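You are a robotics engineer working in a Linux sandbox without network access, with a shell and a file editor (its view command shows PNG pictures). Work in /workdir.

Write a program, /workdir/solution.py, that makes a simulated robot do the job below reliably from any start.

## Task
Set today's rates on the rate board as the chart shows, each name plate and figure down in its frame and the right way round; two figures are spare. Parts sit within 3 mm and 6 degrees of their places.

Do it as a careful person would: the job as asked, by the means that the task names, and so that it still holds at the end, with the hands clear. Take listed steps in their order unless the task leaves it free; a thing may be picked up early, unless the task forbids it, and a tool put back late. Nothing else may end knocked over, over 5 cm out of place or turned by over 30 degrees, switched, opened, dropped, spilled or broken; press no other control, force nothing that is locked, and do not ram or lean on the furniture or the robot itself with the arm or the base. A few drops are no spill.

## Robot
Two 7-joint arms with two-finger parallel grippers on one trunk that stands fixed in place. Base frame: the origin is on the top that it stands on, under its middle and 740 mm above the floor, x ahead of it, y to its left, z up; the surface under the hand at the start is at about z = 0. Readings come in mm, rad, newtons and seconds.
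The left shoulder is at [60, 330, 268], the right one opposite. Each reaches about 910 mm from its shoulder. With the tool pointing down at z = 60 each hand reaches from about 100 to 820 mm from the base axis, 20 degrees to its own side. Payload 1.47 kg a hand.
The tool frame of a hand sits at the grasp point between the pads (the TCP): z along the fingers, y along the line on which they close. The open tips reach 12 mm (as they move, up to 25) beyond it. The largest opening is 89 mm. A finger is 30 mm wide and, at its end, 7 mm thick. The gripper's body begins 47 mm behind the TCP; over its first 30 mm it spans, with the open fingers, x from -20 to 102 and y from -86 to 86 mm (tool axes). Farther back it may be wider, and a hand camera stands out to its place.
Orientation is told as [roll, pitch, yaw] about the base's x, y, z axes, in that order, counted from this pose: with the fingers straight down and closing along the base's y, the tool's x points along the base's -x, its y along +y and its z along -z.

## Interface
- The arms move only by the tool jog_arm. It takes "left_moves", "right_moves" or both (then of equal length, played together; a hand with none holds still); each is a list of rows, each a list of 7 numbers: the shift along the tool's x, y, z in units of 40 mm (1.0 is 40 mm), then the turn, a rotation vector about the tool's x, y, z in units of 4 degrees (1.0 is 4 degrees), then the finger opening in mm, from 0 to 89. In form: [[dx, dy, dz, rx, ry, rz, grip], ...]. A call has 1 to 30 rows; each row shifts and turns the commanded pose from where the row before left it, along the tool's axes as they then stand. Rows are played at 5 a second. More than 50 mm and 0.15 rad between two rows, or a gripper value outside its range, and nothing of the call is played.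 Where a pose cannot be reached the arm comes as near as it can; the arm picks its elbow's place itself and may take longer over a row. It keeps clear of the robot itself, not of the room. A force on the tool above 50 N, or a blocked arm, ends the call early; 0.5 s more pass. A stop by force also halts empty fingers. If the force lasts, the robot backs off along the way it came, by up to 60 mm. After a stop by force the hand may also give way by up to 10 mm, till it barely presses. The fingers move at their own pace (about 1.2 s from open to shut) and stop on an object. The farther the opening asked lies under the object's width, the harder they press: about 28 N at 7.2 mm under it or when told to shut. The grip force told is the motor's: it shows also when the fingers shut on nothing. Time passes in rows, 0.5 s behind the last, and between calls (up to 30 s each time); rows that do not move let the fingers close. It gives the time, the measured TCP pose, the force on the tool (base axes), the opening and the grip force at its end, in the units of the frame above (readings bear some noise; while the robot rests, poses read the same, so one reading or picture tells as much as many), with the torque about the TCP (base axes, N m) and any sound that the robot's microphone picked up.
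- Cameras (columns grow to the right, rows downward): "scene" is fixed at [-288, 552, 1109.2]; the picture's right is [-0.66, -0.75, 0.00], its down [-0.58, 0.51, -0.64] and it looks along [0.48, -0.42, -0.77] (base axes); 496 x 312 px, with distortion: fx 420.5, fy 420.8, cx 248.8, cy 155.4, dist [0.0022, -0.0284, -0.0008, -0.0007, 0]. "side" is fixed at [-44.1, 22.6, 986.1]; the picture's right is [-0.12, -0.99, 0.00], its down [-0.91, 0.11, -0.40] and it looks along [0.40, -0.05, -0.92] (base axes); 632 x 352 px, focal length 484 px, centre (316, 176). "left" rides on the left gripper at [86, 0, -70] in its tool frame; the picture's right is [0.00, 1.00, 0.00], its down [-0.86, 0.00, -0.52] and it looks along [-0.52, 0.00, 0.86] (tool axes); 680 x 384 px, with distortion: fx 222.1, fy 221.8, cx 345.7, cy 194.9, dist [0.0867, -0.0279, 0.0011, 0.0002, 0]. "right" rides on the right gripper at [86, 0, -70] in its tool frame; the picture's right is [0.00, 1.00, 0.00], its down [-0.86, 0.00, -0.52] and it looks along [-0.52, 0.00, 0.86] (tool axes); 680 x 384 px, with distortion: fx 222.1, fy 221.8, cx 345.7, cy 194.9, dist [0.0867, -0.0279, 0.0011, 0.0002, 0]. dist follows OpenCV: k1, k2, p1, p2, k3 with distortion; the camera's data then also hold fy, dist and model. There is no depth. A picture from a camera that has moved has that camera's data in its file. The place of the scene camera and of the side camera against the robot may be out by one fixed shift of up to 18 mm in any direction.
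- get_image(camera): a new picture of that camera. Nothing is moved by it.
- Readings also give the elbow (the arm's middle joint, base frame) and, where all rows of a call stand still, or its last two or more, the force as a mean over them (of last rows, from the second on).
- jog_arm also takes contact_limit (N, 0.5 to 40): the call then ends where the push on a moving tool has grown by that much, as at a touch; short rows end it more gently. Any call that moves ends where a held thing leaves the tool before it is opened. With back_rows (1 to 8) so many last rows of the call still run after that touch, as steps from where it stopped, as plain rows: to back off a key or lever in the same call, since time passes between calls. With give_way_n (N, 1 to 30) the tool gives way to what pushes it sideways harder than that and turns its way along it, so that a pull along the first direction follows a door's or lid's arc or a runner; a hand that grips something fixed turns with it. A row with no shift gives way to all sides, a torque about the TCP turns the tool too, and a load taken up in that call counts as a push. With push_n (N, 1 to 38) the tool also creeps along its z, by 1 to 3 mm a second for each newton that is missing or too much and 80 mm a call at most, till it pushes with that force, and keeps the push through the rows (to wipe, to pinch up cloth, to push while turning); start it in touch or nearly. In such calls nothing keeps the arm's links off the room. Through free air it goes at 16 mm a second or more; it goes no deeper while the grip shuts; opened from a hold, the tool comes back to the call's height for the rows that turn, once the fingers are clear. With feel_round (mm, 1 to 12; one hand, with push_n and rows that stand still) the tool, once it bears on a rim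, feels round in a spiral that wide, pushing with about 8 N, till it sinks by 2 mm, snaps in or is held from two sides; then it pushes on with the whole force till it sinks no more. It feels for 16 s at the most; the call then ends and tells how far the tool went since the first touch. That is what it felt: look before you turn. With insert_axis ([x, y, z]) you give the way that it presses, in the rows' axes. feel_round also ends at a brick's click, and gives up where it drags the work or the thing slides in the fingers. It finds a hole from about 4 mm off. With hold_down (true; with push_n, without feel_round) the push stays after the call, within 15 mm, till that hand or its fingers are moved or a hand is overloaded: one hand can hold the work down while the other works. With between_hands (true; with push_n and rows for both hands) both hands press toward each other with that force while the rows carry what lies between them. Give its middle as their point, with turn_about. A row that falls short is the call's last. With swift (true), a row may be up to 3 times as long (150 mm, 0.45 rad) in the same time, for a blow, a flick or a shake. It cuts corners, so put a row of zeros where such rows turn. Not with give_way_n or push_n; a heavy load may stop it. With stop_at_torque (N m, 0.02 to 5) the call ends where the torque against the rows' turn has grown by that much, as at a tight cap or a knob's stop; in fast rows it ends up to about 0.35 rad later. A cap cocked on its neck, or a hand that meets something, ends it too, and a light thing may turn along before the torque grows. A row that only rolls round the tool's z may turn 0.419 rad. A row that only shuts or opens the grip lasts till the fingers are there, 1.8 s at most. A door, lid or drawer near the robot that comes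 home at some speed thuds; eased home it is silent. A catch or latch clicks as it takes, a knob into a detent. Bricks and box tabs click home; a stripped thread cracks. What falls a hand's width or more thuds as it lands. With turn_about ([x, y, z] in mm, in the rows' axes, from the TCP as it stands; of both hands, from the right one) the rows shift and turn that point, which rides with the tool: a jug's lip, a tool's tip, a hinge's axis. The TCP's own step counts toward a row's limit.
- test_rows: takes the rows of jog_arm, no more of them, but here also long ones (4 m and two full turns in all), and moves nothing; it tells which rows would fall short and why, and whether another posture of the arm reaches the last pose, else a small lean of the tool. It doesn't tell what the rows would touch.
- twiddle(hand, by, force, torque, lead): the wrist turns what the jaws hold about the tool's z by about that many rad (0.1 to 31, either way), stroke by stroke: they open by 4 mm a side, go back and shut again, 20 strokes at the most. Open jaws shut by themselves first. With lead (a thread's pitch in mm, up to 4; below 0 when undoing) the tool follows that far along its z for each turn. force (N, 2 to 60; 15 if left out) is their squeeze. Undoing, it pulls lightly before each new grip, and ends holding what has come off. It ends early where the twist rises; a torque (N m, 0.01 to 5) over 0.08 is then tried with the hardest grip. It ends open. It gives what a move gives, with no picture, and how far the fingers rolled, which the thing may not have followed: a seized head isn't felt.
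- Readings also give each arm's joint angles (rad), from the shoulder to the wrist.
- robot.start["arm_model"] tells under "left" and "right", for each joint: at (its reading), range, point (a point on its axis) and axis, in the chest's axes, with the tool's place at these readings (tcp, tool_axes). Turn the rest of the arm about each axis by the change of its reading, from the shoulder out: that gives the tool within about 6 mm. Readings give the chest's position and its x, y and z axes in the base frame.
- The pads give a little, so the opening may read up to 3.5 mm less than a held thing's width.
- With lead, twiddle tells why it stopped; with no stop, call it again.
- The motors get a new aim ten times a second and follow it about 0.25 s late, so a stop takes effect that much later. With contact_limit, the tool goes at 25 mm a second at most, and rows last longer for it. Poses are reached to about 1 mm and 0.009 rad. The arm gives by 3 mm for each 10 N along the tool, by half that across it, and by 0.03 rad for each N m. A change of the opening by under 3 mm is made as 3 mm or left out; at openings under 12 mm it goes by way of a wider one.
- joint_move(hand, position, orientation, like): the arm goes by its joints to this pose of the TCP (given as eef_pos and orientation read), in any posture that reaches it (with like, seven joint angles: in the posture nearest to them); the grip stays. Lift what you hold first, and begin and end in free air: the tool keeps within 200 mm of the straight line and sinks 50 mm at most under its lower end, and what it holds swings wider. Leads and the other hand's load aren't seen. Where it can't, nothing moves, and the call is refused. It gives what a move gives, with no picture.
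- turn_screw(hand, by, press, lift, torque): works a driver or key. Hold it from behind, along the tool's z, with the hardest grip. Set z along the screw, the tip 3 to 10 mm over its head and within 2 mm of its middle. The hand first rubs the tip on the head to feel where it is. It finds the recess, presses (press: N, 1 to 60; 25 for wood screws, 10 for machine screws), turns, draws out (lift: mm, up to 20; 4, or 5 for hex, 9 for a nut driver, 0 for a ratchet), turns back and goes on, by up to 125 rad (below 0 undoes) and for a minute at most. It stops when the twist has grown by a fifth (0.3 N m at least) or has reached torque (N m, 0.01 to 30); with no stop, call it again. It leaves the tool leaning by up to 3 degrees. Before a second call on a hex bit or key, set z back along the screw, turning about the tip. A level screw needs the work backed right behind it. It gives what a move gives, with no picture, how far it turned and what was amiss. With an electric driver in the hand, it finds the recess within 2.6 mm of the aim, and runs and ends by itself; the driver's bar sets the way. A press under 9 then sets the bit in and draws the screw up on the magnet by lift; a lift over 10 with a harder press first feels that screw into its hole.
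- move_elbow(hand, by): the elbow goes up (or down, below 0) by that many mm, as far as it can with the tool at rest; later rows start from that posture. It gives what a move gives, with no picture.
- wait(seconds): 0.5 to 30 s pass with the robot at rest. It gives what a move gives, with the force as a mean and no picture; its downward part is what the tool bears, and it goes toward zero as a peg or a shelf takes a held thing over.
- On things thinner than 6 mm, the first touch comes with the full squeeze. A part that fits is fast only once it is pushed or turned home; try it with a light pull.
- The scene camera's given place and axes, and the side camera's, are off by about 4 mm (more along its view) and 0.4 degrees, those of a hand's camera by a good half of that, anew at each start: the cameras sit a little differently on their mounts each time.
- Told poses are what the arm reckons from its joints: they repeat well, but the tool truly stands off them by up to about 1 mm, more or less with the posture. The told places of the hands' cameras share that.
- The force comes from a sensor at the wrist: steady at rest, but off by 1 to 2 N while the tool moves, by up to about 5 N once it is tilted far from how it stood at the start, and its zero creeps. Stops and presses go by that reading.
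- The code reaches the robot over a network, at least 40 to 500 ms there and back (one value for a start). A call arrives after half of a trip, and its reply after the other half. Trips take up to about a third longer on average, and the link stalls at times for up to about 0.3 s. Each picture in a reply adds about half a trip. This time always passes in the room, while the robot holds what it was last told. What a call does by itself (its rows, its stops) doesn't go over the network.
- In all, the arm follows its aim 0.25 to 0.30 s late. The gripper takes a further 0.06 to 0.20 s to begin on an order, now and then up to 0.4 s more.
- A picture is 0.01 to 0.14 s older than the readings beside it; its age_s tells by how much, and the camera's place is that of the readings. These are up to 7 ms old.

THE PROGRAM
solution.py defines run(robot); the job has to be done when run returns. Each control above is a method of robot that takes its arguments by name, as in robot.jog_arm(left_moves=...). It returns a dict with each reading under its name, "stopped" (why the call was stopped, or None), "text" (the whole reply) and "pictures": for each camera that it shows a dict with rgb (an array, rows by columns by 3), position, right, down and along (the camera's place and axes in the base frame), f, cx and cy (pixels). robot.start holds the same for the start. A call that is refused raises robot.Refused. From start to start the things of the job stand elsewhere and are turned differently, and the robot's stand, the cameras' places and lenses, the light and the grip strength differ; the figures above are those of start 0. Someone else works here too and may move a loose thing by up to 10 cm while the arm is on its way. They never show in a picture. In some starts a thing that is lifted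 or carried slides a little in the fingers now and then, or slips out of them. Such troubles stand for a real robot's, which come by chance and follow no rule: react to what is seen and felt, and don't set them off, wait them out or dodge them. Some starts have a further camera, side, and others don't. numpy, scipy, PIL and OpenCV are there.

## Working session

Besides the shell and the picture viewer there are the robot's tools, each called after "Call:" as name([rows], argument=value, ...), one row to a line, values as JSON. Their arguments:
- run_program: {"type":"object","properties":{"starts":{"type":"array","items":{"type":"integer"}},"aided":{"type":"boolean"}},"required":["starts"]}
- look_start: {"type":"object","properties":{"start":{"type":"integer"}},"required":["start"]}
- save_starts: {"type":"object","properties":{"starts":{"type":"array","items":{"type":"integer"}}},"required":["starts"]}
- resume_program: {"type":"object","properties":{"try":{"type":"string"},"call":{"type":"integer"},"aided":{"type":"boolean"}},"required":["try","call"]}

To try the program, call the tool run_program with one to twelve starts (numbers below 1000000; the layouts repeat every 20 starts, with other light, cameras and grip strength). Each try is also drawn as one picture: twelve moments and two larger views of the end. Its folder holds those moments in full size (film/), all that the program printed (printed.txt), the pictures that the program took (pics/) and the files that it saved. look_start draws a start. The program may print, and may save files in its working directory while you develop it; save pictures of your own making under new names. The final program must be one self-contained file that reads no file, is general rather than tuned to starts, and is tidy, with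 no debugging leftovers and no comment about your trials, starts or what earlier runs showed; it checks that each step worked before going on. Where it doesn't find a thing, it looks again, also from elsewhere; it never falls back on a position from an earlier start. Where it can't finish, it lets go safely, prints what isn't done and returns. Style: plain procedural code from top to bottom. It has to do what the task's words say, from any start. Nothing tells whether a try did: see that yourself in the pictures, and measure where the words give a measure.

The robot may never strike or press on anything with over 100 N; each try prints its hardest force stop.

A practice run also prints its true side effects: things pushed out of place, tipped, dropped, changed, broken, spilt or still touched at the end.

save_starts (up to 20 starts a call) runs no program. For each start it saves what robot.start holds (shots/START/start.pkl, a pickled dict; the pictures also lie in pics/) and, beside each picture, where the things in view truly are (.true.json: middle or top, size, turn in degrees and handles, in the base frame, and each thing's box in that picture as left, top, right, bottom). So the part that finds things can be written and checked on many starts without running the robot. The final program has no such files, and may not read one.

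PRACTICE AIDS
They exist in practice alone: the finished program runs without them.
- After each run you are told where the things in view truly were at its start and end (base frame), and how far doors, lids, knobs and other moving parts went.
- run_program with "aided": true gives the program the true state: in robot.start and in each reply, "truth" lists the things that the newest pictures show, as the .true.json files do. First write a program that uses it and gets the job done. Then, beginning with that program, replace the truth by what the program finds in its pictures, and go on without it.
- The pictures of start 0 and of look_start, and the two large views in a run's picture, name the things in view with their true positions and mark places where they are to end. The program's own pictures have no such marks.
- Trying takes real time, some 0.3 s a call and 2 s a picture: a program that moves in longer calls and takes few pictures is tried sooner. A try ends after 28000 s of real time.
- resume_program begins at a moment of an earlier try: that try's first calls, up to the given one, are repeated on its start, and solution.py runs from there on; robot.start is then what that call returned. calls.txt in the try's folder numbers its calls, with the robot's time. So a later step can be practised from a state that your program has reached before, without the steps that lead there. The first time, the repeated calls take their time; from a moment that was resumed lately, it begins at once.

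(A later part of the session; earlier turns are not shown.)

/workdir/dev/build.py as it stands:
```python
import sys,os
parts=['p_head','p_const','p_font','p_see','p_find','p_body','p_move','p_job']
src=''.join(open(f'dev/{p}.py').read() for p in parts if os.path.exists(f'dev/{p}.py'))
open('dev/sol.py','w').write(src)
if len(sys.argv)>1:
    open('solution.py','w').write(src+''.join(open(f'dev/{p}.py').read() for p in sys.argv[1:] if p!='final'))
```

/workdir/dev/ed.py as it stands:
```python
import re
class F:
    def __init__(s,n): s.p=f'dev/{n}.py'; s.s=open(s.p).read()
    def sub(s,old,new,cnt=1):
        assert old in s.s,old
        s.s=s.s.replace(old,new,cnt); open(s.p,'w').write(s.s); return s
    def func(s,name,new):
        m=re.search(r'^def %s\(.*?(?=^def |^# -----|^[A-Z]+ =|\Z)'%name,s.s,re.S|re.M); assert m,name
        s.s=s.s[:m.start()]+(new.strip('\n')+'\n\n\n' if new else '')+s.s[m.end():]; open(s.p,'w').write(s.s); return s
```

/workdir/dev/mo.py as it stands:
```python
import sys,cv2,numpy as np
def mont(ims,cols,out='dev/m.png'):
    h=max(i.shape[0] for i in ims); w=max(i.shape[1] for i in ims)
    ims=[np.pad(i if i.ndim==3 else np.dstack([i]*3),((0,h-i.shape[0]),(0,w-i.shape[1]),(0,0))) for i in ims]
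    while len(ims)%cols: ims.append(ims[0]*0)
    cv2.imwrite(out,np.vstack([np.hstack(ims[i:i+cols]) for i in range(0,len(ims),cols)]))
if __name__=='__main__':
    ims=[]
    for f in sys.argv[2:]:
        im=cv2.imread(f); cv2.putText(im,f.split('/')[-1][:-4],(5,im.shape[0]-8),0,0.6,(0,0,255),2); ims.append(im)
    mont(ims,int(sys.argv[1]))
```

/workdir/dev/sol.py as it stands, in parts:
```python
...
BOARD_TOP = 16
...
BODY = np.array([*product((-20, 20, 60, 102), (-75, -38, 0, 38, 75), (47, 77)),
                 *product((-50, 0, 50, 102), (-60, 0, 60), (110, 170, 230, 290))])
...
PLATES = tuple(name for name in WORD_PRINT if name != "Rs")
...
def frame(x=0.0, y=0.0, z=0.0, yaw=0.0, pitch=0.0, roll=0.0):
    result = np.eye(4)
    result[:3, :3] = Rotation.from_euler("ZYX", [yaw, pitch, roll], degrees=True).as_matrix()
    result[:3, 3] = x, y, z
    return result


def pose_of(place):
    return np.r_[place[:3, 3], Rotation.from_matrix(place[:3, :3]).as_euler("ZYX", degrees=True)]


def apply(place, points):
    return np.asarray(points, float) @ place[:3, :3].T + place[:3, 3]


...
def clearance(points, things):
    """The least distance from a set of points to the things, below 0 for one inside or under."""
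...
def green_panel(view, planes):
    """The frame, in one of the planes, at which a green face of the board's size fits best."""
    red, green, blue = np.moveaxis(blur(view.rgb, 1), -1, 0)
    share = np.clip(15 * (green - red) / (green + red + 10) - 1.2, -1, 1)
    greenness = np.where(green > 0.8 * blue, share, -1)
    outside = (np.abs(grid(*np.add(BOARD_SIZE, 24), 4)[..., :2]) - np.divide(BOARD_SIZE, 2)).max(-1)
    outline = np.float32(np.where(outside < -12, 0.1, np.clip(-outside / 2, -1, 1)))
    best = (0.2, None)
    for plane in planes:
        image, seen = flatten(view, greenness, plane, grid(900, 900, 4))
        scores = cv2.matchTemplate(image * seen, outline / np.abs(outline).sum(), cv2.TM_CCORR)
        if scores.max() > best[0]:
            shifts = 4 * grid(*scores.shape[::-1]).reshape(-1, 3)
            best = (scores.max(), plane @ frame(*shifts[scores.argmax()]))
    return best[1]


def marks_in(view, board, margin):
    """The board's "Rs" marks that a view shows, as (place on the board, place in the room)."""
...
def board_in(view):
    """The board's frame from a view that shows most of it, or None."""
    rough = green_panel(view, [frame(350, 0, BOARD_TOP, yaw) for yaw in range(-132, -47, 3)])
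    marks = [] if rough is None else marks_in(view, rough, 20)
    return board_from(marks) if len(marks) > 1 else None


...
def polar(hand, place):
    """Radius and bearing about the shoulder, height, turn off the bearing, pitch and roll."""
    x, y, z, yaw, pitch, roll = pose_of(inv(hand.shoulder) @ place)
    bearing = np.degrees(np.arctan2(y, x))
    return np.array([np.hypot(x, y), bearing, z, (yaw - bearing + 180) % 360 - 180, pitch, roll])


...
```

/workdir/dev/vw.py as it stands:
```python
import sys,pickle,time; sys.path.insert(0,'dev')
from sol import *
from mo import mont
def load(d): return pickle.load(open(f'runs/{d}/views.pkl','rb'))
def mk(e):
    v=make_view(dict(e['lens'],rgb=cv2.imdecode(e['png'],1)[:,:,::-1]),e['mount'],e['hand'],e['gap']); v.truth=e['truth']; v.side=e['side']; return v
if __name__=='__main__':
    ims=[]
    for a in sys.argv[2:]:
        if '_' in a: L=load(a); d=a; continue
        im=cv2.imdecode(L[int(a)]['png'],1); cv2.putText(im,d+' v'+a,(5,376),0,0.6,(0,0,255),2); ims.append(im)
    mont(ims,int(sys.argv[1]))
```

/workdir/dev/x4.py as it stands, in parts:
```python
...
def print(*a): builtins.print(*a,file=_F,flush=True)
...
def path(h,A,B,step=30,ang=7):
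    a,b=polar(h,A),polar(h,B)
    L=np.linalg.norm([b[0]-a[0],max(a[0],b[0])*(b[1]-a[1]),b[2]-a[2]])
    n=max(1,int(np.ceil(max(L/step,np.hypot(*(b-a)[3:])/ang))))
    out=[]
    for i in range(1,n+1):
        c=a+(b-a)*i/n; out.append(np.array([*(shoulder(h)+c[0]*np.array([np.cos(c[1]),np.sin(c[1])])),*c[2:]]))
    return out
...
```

```bash
cd /workdir && python3 - <<'E'
import sys; sys.path.insert(0,'dev')
from ed import F
F('p_job').sub("""        shifts, slacks = (0, 40) if part.name in PLATES else (0,), (14,)
""","""        shifts, slacks = [40 if part.name in PLATES else 0], [14]
""").sub("""    if room < -1 or abs(polar(hand, place)[3]) > 168 or clearance(apply(place, BODY), things) < 3:
        return np.inf
""","""    if room < -1 or clearance(apply(place, BODY), things) < 3 \\
            or place[2, 2] < 0.1 or abs(polar(hand, place)[3]) > 168:
        return np.inf
""")
E
python3 dev/build.py p_log x9
```

```text
(no output)
```

Call:
run_program(starts=[0,2,7], aided=true)

```text
start 0: the program ran to its end; ended at 716 s after 425 calls; force stops 0; side effects: none; picture: runs/017_start0/film.png
truly, at the start (base frame, mm): rate board middle [333.0, 30.0, 11.0], turned -90.0 degrees; roasted gram plate middle [304.0, 302.0, 13.0], turned -88.0 degrees; ratlami sev plate middle [246.0, 309.0, 13.0], turned -92.0 degrees; aloo sev plate middle [420.0, 303.0, 13.0], turned -89.0 degrees; gathiya plate middle [362.0, 307.0, 13.0], turned -91.0 degrees; figure one tile middle [362.0, -265.0, 13.0], turned -88.0 degrees; figure six tile middle [246.0, -327.0, 13.0], turned -83.0 degrees; figure two tile middle [420.0, -203.0, 13.0], turned -85.0 degrees; figure seven tile middle [173.0, -312.0, 9.0], turned -172.0 degrees; figure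 two tile middle [304.0, -327.0, 13.0], turned -94.0 degrees; figure four tile middle [420.0, -265.0, 13.0], turned -83.0 degrees; figure three tile middle [304.0, -203.0, 13.0], turned -99.0 degrees; figure five tile middle [362.0, -327.0, 13.0], turned -84.0 degrees; rate chart middle [628.0, 30.0, 132.0], turned -90.0 degrees; figure eight tile middle [304.0, -265.0, 13.0], turned -85.0 degrees; figure tray middle [333.0, -265.0, 7.0], turned -90.0 degrees
truly, at the end (base frame, mm): rate board middle [333.0, 30.0, 11.0], turned -90.0 degrees; roasted gram plate middle [405.0, 98.0, 25.0], turned -90.0 degrees; ratlami sev plate middle [347.0, 98.0, 25.0], turned -90.0 degrees; aloo sev plate middle [288.0, 97.0, 25.0], turned -90.0 degrees; gathiya plate middle [230.0, 98.0, 25.0], turned -90.0 degrees; figure one tile middle [362.0, -265.0, 13.0], turned -88.0 degrees; figure six tile middle [246.0, -327.0, 13.0], turned -83.0 degrees; figure two tile middle [420.0, -203.0, 13.0], turned -85.0 degrees; figure seven tile middle [173.0, -312.0, 9.0], turned -172.0 degrees; figure two tile middle [304.0, -327.0, 13.0], turned -94.0 degrees; figure four tile middle [420.0, -265.0, 13.0], turned -83.0 degrees; figure three tile middle [304.0, -203.0, 13.0], turned -99.0 degrees; figure five tile middle [362.0, -327.0, 13.0], turned -84.0 degrees; name plate tray middle [333.0, 305.0, 7.0], turned -90.0 degrees; figure eight tile middle [304.0, -265.0, 13.0], turned -85.0 degrees; figure tray middle [333.0, -265.0, 7.0], turned -90.0 degrees
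The rates are set as the chart shows.

start 2: the program ran to its end; ended at 704 s after 513 calls; force stops 0; side effects: none; picture: runs/017_start2/film.png
truly, at the start (base frame, mm): rate board middle [283.0, 30.0, 11.0], turned -90.0 degrees; roasted gram plate middle [247.0, 334.0, 13.0], turned -86.0 degrees; ratlami sev plate middle [189.0, 340.0, 13.0], turned -90.0 degrees; aloo sev plate middle [363.0, 339.0, 13.0], turned -87.0 degrees; gathiya plate middle [305.0, 341.0, 13.0], turned -89.0 degrees; figure one tile middle [312.0, -265.0, 13.0], turned -88.0 degrees; figure six tile middle [189.0, -350.0, 13.0], turned -82.0 degrees; figure two tile middle [370.0, -203.0, 13.0], turned -85.0 degrees; figure seven tile middle [196.0, -203.0, 13.0], turned -95.0 degrees; figure two tile middle [254.0, -327.0, 13.0], turned -94.0 degrees; figure four tile middle [370.0, -265.0, 13.0], turned -83.0 degrees; figure three tile middle [254.0, -203.0, 13.0], turned -99.0 degrees; figure five tile middle [312.0, -327.0, 13.0], turned -84.0 degrees; rate chart middle [578.0, 30.0, 132.0], turned -90.0 degrees; figure tray middle [283.0, -265.0, 7.0], turned -90.0 degrees; figure eight tile middle [254.0, -265.0, 13.0], turned -85.0 degrees
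truly, at the end (base frame, mm): rate board middle [283.0, 30.0, 11.0], turned -90.0 degrees; roasted gram plate middle [354.0, 99.0, 25.0], turned -90.0 degrees; ratlami sev plate middle [297.0, 98.0, 25.0], turned -90.0 degrees; aloo sev plate middle [238.0, 97.0, 25.0], turned -90.0 degrees; gathiya plate middle [181.0, 98.0, 25.0], turned -90.0 degrees; figure one tile middle [312.0, -265.0, 13.0], turned -88.0 degrees; figure six tile middle [189.0, -350.0, 13.0], turned -82.0 degrees; figure two tile middle [370.0, -203.0, 13.0], turned -85.0 degrees; figure seven tile middle [196.0, -203.0, 13.0], turned -95.0 degrees; figure two tile middle [254.0, -327.0, 13.0], turned -94.0 degrees; figure four tile middle [370.0, -265.0, 13.0], turned -83.0 degrees; figure three tile middle [254.0, -203.0, 13.0], turned -99.0 degrees; figure five tile middle [312.0, -327.0, 13.0], turned -84.0 degrees; name plate tray middle [276.0, 338.0, 7.0], turned -88.0 degrees; figure eight tile middle [254.0, -265.0, 13.0], turned -85.0 degrees; figure tray middle [283.0, -265.0, 7.0], turned -90.0 degrees
The rates are set as the chart shows.

start 7: the program ran to its end; ended at 886 s after 509 calls; force stops 0; side effects: none; picture: runs/017_start7/film.png
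truly, at the start (base frame, mm): rate board middle [333.0, 80.0, 11.0], turned -90.0 degrees; roasted gram plate middle [301.0, 379.0, 13.0], turned -85.0 degrees; ratlami sev plate middle [242.0, 383.0, 13.0], turned -89.0 degrees; aloo sev plate middle [417.0, 387.0, 13.0], turned -86.0 degrees; gathiya plate middle [358.0, 387.0, 13.0], turned -88.0 degrees; figure one tile middle [363.0, -237.0, 13.0], turned -91.0 degrees; figure six tile middle [280.0, -293.0, 13.0], turned 160.0 degrees; figure two tile middle [425.0, -178.0, 13.0], turned -88.0 degrees; figure seven tile middle [251.0, -169.0, 13.0], turned -98.0 degrees; figure two tile middle [170.0, -285.0, 9.0], turned -139.0 degrees; figure four tile middle [421.0, -240.0, 13.0], turned -86.0 degrees; figure three tile middle [309.0, -172.0, 13.0], turned -102.0 degrees; figure five tile middle [360.0, -299.0, 13.0], turned -87.0 degrees; figure tray middle [334.0, -235.0, 7.0], turned -93.0 degrees; figure eight tile middle [305.0, -234.0, 13.0], turned -88.0 degrees; figure zero tile middle [248.0, -231.0, 13.0], turned -94.0 degrees
truly, at the end (base frame, mm): rate board middle [333.0, 80.0, 11.0], turned -90.0 degrees; roasted gram plate middle [404.0, 148.0, 25.0], turned -90.0 degrees; ratlami sev plate middle [346.0, 148.0, 25.0], turned -90.0 degrees; aloo sev plate middle [289.0, 148.0, 25.0], turned -90.0 degrees; gathiya plate middle [231.0, 148.0, 25.0], turned -90.0 degrees; figure one tile middle [363.0, -237.0, 13.0], turned -91.0 degrees; figure six tile middle [280.0, -293.0, 13.0], turned 160.0 degrees; figure two tile middle [425.0, -178.0, 13.0], turned -88.0 degrees; figure seven tile middle [251.0, -169.0, 13.0], turned -98.0 degrees; figure two tile middle [170.0, -285.0,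 9.0], turned -139.0 degrees; figure four tile middle [421.0, -240.0, 13.0], turned -86.0 degrees; figure three tile middle [309.0, -172.0, 13.0], turned -102.0 degrees; figure five tile middle [360.0, -299.0, 13.0], turned -87.0 degrees; name plate tray middle [330.0, 384.0, 7.0], turned -87.0 degrees; figure eight tile middle [305.0, -234.0, 13.0], turned -88.0 degrees; figure tray middle [334.0, -235.0, 7.0], turned -93.0 degrees
The rates are set as the chart shows.
```

```bash
cd /workdir; for s in 0 2 7; do echo "== $s"; grep -v '  short' runs/017_start$s/out.txt | grep -E 'STOP|SOUND|REF|UNREA|False|printed_face|slide_clear|Trace|END|DROP|choose_grasp|lower' | grep -v -E ' 34.0 -(8|9)' | awk '/printed_face/{printf "%s ",$NF; next}{print substr($0,1,135)}'; done
```

```text
== 0
 102.5 #53 DROPPED Roasted Gram 303.4 301.8 81.9 91.9 0.0 74.0
 211.3 #116 DROPPED Ratlami Sev 231.9 310.3 82.8 -101.5 0.0 -78.0
 279.3 #195 choose_grasp None None hand None
 307.0 #200   UNREACHED rm can: row 3 (row 3: the arm would meet the robot's body; short by 3.0 mm and 0.0 rad)
 307.0 #200 slide_clear True 165.0 320.3 22.7 -92.5 0.0 21.1
 355.2 #224 take False v56 171.4 303.6 19.4 -91.4 -0.5 -0.2 gap 40.0 held None seen None doubted TRUE 172 306 18 -91.0 t0
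 428.8 #272   STOP jog_arm stopped in row 29 (left hand): the arm was blocked (hand on something outside); the commanded pose is now th
 430.5 #273   STOP jog_arm stopped in row 5 (left hand): the arm was blocked (hand on something outside); the commanded pose is now the
 430.5 #273 DROPPED Aloo Sev 419.4 303.2 84.0 91.0 0.0 82.0
 536.1 #334   STOP jog_arm stopped in row 9 (left hand): the arm was blocked (hand on something outside); the commanded pose is now the
 536.1 #334 DROPPED Gathiya 360.3 307.4 85.0 88.6 0.0 86.0
t180 t180  606.5 #364 choose_grasp [0, 40, 25, 14] 273.9 360.2 65.2 -89.4 -75.0 0.0 hand 274.4 316.1 100.4 90.6 -80.0 -0.0
 632.8 #376 lower h 2.9 273.9 360.2 65.2 -89.4 -75.0 0.0
 715.8 #425 END real 1224 cpu 91 views 113
== 2
  83.8 #54 DROPPED Roasted Gram 246.7 333.4 81.9 -86.4 -0.0 -74.0
 189.4 #130 DROPPED Ratlami Sev 183.4 340.1 82.8 -92.1 0.0 -78.0
 245.1 #158 take False v48 171.9 351.6 22.1 -79.4 0.0 0.0 gap 48.1 held -35.2 0.0 -49.1 180.0 25.0 0.0 seen None  TRUE 172 352 22 -79.0
 269.6 #192 take False v51 171.7 351.6 22.2 -79.5 0.0 0.0 gap 39.7 held -35.1 -0.0 -50.6 180.0 25.0 0.0 seen None  TRUE 172 352 22 -79.
 296.2 #254 slide_clear True 203.5 351.6 21.8 -79.6 0.0 0.0
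 374.5 #306 take False v69 362.8 338.1 22.0 -87.4 0.0 0.0 gap 48.3 held None seen None doubted TRUE 350 366 22 -87.0 t0
 426.2 #341 DROPPED Aloo Sev 349.7 365.4 84.0 -86.9 0.0 -82.0
t180 t180  479.0 #371 choose_grasp [180, 40, 25, 14] 355.9 310.7 64.3 -89.7 75.0 -0.0 hand 355.6 354.8 99.5 -89.7 -80.0 0.0
 487.6 #376 take False v91 356.6 365.6 2.7 90.3 1.0 176.6 gap 48.1 held -26.9 0.0 -55.3 -180.0 25.0 -180.0 seen None  TRUE 356 366 22 -
t180  519.9 #393 choose_grasp [180, 40, 25, 14] 355.4 309.9 65.3 -90.3 75.0 -0.0 hand 355.6 354.0 100.5 -90.3 -80.0 -0.0
 549.5 #406 lower h 3.4 355.4 309.9 65.3 -90.3 75.0 -0.0
 641.4 #467 DROPPED Gathiya 306.8 339.9 85.0 -86.4 0.0 -86.0
 703.7 #513 END real 1234 cpu 95 views 129
== 7
  90.0 #55 DROPPED Roasted Gram 301.4 377.7 81.9 -84.9 0.0 -74.0
t90 t90  148.2 #85 choose_grasp [0, 40, 0, 14] 290.2 374.4 26.4 98.4 0.0 -48.0 hand 312.0 418.1 43.9 98.4 -0.0 42.0
 176.8 #96 lower h 1.4 290.2 374.4 26.4 98.4 0.0 -48.0
 278.3 #160 DROPPED Ratlami Sev 227.4 381.2 82.7 -94.9 0.0 -78.0
 338.6 #194   STOP joint_move stopped (left hand): the held thing left the tool; the commanded pose is now the measured one
t180 t180  396.3 #227 choose_grasp [180, 40, 25, 14] 306.2 322.7 66.5 -84.9 75.0 -0.0 hand 302.4 366.6 101.8 -84.9 -80.0 -0.0
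 411.4 #235   STOP jog_arm stopped in row 4 (left hand): the held thing left the tool; the commanded pose is now the measured one
t180 t180  469.0 #267 choose_grasp [180, 40, 25, 14] 306.2 322.7 66.5 -84.9 75.0 -0.0 hand 302.4 366.6 101.8 -84.9 -80.0 0.0
 495.2 #279 lower h 1.3 306.2 322.7 66.5 -84.9 75.0 -0.0
 593.8 #342 DROPPED Aloo Sev 417.2 385.3 84.0 94.1 -0.0 82.0
t180 t180  653.6 #371 choose_grasp None None hand None
 665.6 #376 slide_clear True 431.0 385.9 2.7 94.6 -0.1 179.1
t180  706.0 #393 choose_grasp [180, 40, 25, 14] 435.7 330.1 64.7 -82.1 75.0 0.0 hand 429.7 373.8 99.9 -82.1 -80.0 -0.0
 729.9 #405 lower h 4.4 435.7 330.1 64.7 -82.1 75.0 0.0
 821.5 #466 DROPPED Gathiya 359.9 386.8 85.0 92.1 0.0 86.0
 885.9 #509 END real 1500 cpu 159 views 154
```

```bash
cd /workdir && sed -n '150,159p;370,377p' runs/017_start2/calls.txt | tr '\n' ';'; grep -E 'choose_grasp' runs/017_start2/out.txt | awk '$1>225 && $1<300'; cat > solution.py <<'E'
def run(robot):
    print(robot.start["text"][:900])
E
python3 dev/vw.py 2 017_start2 47 48 51 91
```

```text
150 232.1 s get_image;151 234.2 s jog_arm;152 234.4 s test_rows;153 234.4 s test_rows;154 240.3 s jog_arm;155 241.7 s jog_arm;156 241.8 s get_image;157 243.0 s jog_arm;158 245.1 s jog_arm;159 246.1 s jog_arm;370 479.0 s jog_arm;371 479.3 s test_rows;372 481.7 s jog_arm;373 483.6 s jog_arm;374 484.6 s jog_arm;375 486.8 s jog_arm;376 487.6 s jog_arm;377 488.6 s jog_arm; 234.2 #153 choose_grasp [180, 40, 25, 14] 295.9 96.7 34.0 -90.0 0.0 0.0 hand 295.9 142.1 49.5 90.0 25.0 0.0
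 256.7 #187 choose_grasp [180, 40, 25, 6] 295.9 96.7 34.0 -90.0 0.0 0.0 hand 295.9 142.1 49.5 90.0 25.0 0.0
 281.4 #249 choose_grasp [180, 40, 25, 14] 295.9 96.7 34.0 -90.0 0.0 0.0 hand 295.9 142.1 49.5 90.0 25.0 0.0
```

View /workdir/dev/m.png

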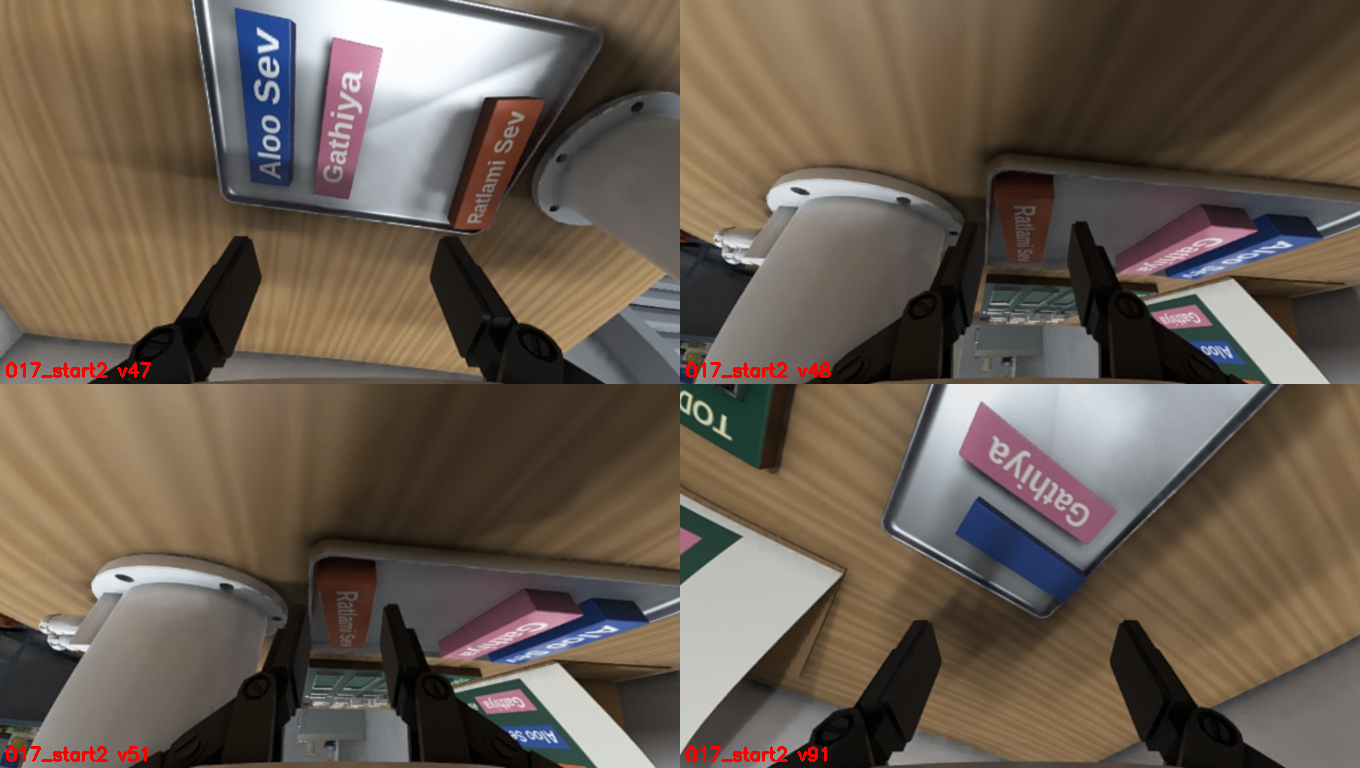

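Call:
resume_program(try="017_start2", call=158)

```text
start 2: the program ran to its end; ended at 245 s after 0 calls; force stops 0; side effects: none; picture: runs/018_start2/film.png
truly, at the start (base frame, mm): rate board middle [283.0, 30.0, 11.0], turned -90.0 degrees; roasted gram plate middle [247.0, 334.0, 13.0], turned -86.0 degrees; ratlami sev plate middle [189.0, 340.0, 13.0], turned -90.0 degrees; aloo sev plate middle [363.0, 339.0, 13.0], turned -87.0 degrees; gathiya plate middle [305.0, 341.0, 13.0], turned -89.0 degrees; figure one tile middle [312.0, -265.0, 13.0], turned -88.0 degrees; figure six tile middle [189.0, -350.0, 13.0], turned -82.0 degrees; figure two tile middle [370.0, -203.0, 13.0], turned -85.0 degrees; figure seven tile middle [196.0, -203.0, 13.0], turned -95.0 degrees; figure two tile middle [254.0, -327.0, 13.0], turned -94.0 degrees; figure four tile middle [370.0, -265.0, 13.0], turned -83.0 degrees; figure three tile middle [254.0, -203.0, 13.0], turned -99.0 degrees; figure five tile middle [312.0, -327.0, 13.0], turned -84.0 degrees; rate chart middle [578.0, 30.0, 132.0], turned -90.0 degrees; figure tray middle [283.0, -265.0, 7.0], turned -90.0 degrees; figure eight tile middle [254.0, -265.0, 13.0], turned -85.0 degrees
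truly, at the end (base frame, mm): rate board middle [283.0, 30.0, 11.0], turned -90.0 degrees; roasted gram plate middle [354.0, 99.0, 25.0], turned -90.0 degrees; ratlami sev plate middle [172.0, 352.0, 13.0], turned -79.0 degrees; aloo sev plate middle [363.0, 339.0, 13.0], turned -87.0 degrees; gathiya plate middle [305.0, 341.0, 13.0], turned -89.0 degrees; figure one tile middle [312.0, -265.0, 13.0], turned -88.0 degrees; figure six tile middle [189.0, -350.0, 13.0], turned -82.0 degrees; figure two tile middle [370.0, -203.0, 13.0], turned -85.0 degrees; figure seven tile middle [196.0, -203.0, 13.0], turned -95.0 degrees; figure two tile middle [254.0, -327.0, 13.0], turned -94.0 degrees; figure four tile middle [370.0, -265.0, 13.0], turned -83.0 degrees; figure three tile middle [254.0, -203.0, 13.0], turned -99.0 degrees; figure five tile middle [312.0, -327.0, 13.0], turned -84.0 degrees; name plate tray middle [276.0, 338.0, 7.0], turned -88.0 degrees; figure eight tile middle [254.0, -265.0, 13.0], turned -85.0 degrees; figure tray middle [283.0, -265.0, 7.0], turned -90.0 degrees
clock: 245.1
left_eef_pos: [163.1, 403.6, 51.0]
left_orientation: [-0.002, -0.436, -1.388]
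left_contact_force: [-0.1, 0.8, -0.3]
left_torque: [-0.11, -0.03, 0.01]
left_finger_gap: 48.1
left_grip_force: 0.0
left_joint angles: [-1.232, -0.688, 0.248, 3.161, 0.49, 1.068, 0.356]
left_elbow: [23.9, 188.0, 526.9]
right_eef_pos: [380.1, -400.2, 330.0]
right_orientation: [0.003, 0.002, -3.138]
right_contact_force: [0.1, 0.3, 0.4]
right_torque: [-0.04, 0.02, 0.0]
right_finger_gap: 88.8
right_grip_force: 0.0
right_joint angles: [-0.204, -0.517, -0.007, 2.231, -0.005, 1.426, -0.213]
right_elbow: [-37.1, -310.3, 549.0]
left joints allow a turn about the tool's z of: [2.094, 0.0]
chest position: [-0.0, 0.2, 268.0]
chest axes: [[1.0, 0.0, 0.0], [0.0, 1.0, 0.0], [0.0, 0.0, 1.0]]
```

```bash
cd /workdir && cat dev/vw.py | head -20; python3 dev/build.py && python3 - <<'E'
import sys,glob; sys.path.insert(0,'dev')
from sol import *
from vw import load,mk
for d in sorted(glob.glob('runs/01[034]_*')):
    V=load(d[5:]); v=mk(V[-1]); b=board_in(v)
    t=[t for t in V[-1]['truth'] if t['name']=='rate board']
    print(d[5:],None if b is None else (pose_of(b)[[0,1,3]].round(1),len(marks_in(v,b,10))),t and t[0]['centre'])
E
```

```text
import sys,pickle,time; sys.path.insert(0,'dev')
from sol import *
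from mo import mont
def load(d): return pickle.load(open(f'runs/{d}/views.pkl','rb'))
def mk(e):
    v=make_view(dict(e['lens'],rgb=cv2.imdecode(e['png'],1)[:,:,::-1]),e['mount'],e['hand'],e['gap']); v.truth=e['truth']; v.side=e['side']; return v
if __name__=='__main__':
    ims=[]
    for a in sys.argv[2:]:
        if '_' in a: L=load(a); d=a; continue
        im=cv2.imdecode(L[int(a)]['png'],1); cv2.putText(im,d+' v'+a,(5,376),0,0.6,(0,0,255),2); ims.append(im)
    mont(ims,int(sys.argv[1]))
010_start0 (array([332.2,  29.2, -89.9]), 4) [333.0, 30.0, 11.0]
010_start11 (array([282.2,  80.3, -90. ]), 4) [283.0, 80.0, 11.0]
010_start12 (array([333.3,  29.4, -90.1]), 4) [333.0, 30.0, 11.0]
010_start15 (array([333.5, -20.9, -90.1]), 4) [333.0, -20.0, 11.0]
010_start4 None [283.0, 130.0, 11.0]
010_start5 (array([333.7,  80.1, -90.1]), 4) [333.0, 80.0, 11.0]
010_start7 (array([333.8,  80.9, -90. ]), 4) [333.0, 80.0, 11.0]
010_start8 (array([332.2,  80.5, -90.1]), 4) [333.0, 80.0, 11.0]
013_start10 (array([332.7,  80.6, -90. ]), 4) [333.0, 80.0, 11.0]
013_start12 (array([333.3,  29.6, -90. ]), 4) [333.0, 30.0, 11.0]
013_start19 (array([282.8,  29.2, -90.1]), 4) [283.0, 30.0, 11.0]
013_start2 (array([283.3,  29. , -90. ]), 4) [283.0, 30.0, 11.0]
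013_start4 None [283.0, 130.0, 11.0]
013_start7 (array([333.9,  80.9, -90.1]), 4) [333.0, 80.0, 11.0]
014_start0 (array([332.4,  28.7, -90. ]), 4) [333.0, 30.0, 11.0]
014_start13 (array([332.9,  79.6, -90. ]), 2) [333.0, 80.0, 11.0]
014_start16 (array([336.4,  77.2, -89.6]), 4) [338.0, 78.0, 11.0]
014_start5 (array([333.8,  79.7, -90. ]), 4) [333.0, 80.0, 11.0]
```

```bash
cd /workdir && python3 dev/vw.py 2 013_start4 0 -1 014_start13 -1 013_start19 -1; python3 - <<'E'
import sys,glob; sys.path.insert(0,'dev')
import sol
from sol import *
from vw import load,mk
import inspect as I
src=I.getsource(sol.green_panel).replace('best = (0.2, None)','best = (-1, None)').replace('return best[1]','return best')
exec(src)
for d in sorted(glob.glob('runs/01[34]_*')):
    V=load(d[5:]); o=[]
    for i in (0,-1):
        v=mk(V[i]); s,b=green_panel(v,[frame(350, 0, BOARD_TOP, yaw) for yaw in range(-132, -47, 3)]); o+=['%.2f'%s,pose_of(b)[[0,1,3]].round(),len(marks_in(v,b,20))]
    print(d[5:],*o)
E
```

```text
013_start10 0.76 [332.  80. -90.] 4 0.49 [332.  80. -90.] 4
013_start12 0.74 [328.  28. -90.] 4 0.45 [332.  32. -90.] 4
013_start19 0.57 [284.  28. -90.] 4 0.45 [284.  32. -90.] 4
013_start2 0.66 [284.  28. -90.] 4 0.51 [284.  28. -90.] 4
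013_start4 0.72 [284. 128. -90.] 4 0.22 [620.  -2. -87.] 0
013_start7 0.77 [336.  80. -90.] 4 0.38 [332.  80. -90.] 4
014_start0 0.75 [332.  32. -90.] 4 0.61 [332.  32. -90.] 4
014_start13 0.65 [332.  80. -90.] 4 0.20 [332.  76. -90.] 2
014_start16 0.74 [336.  80. -90.] 4 0.50 [336.  76. -90.] 4
014_start5 0.74 [328.  84. -90.] 4 0.50 [332.  80. -90.] 4
```

View /workdir/dev/m.png

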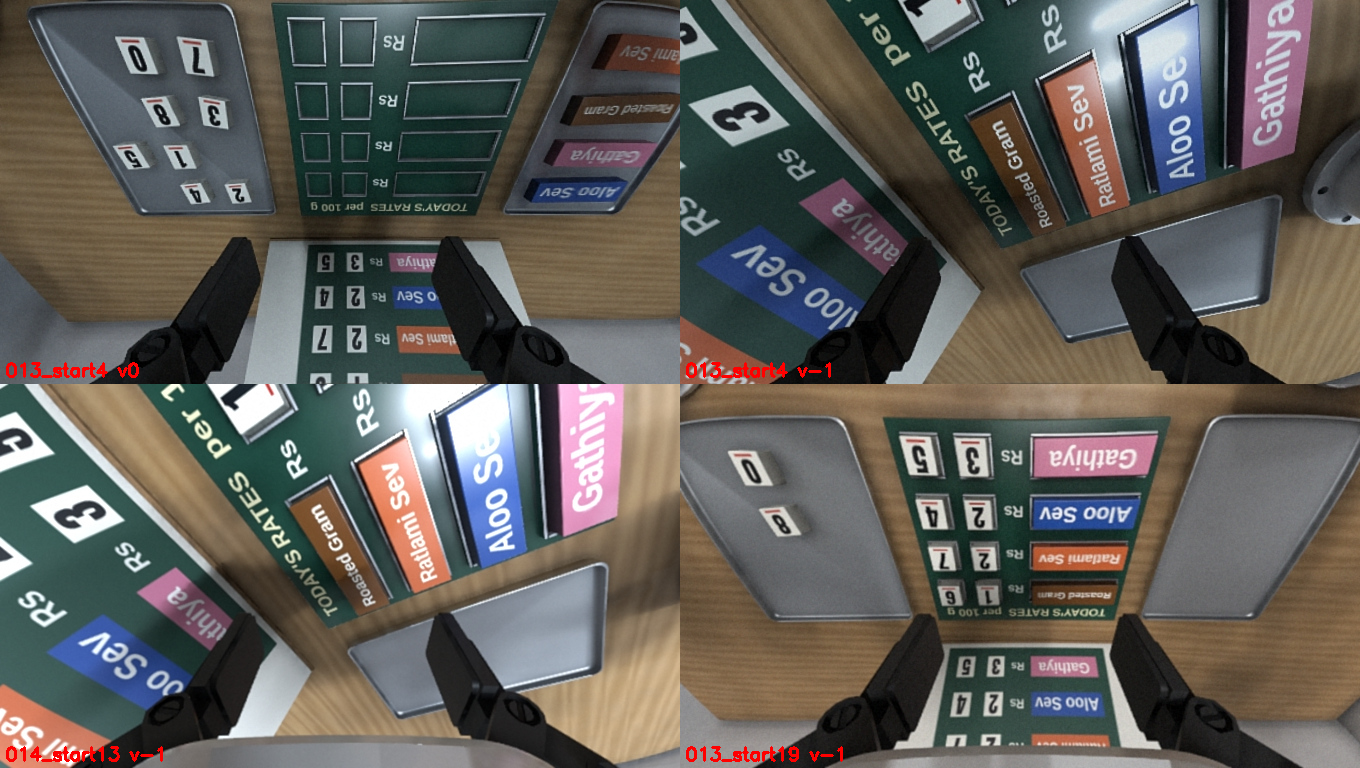

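```bash
cd /workdir && python3 dev/build.py p_log && cp dev/p_job.py dev/p_job_v4.bak
```

```text
(no output)
```

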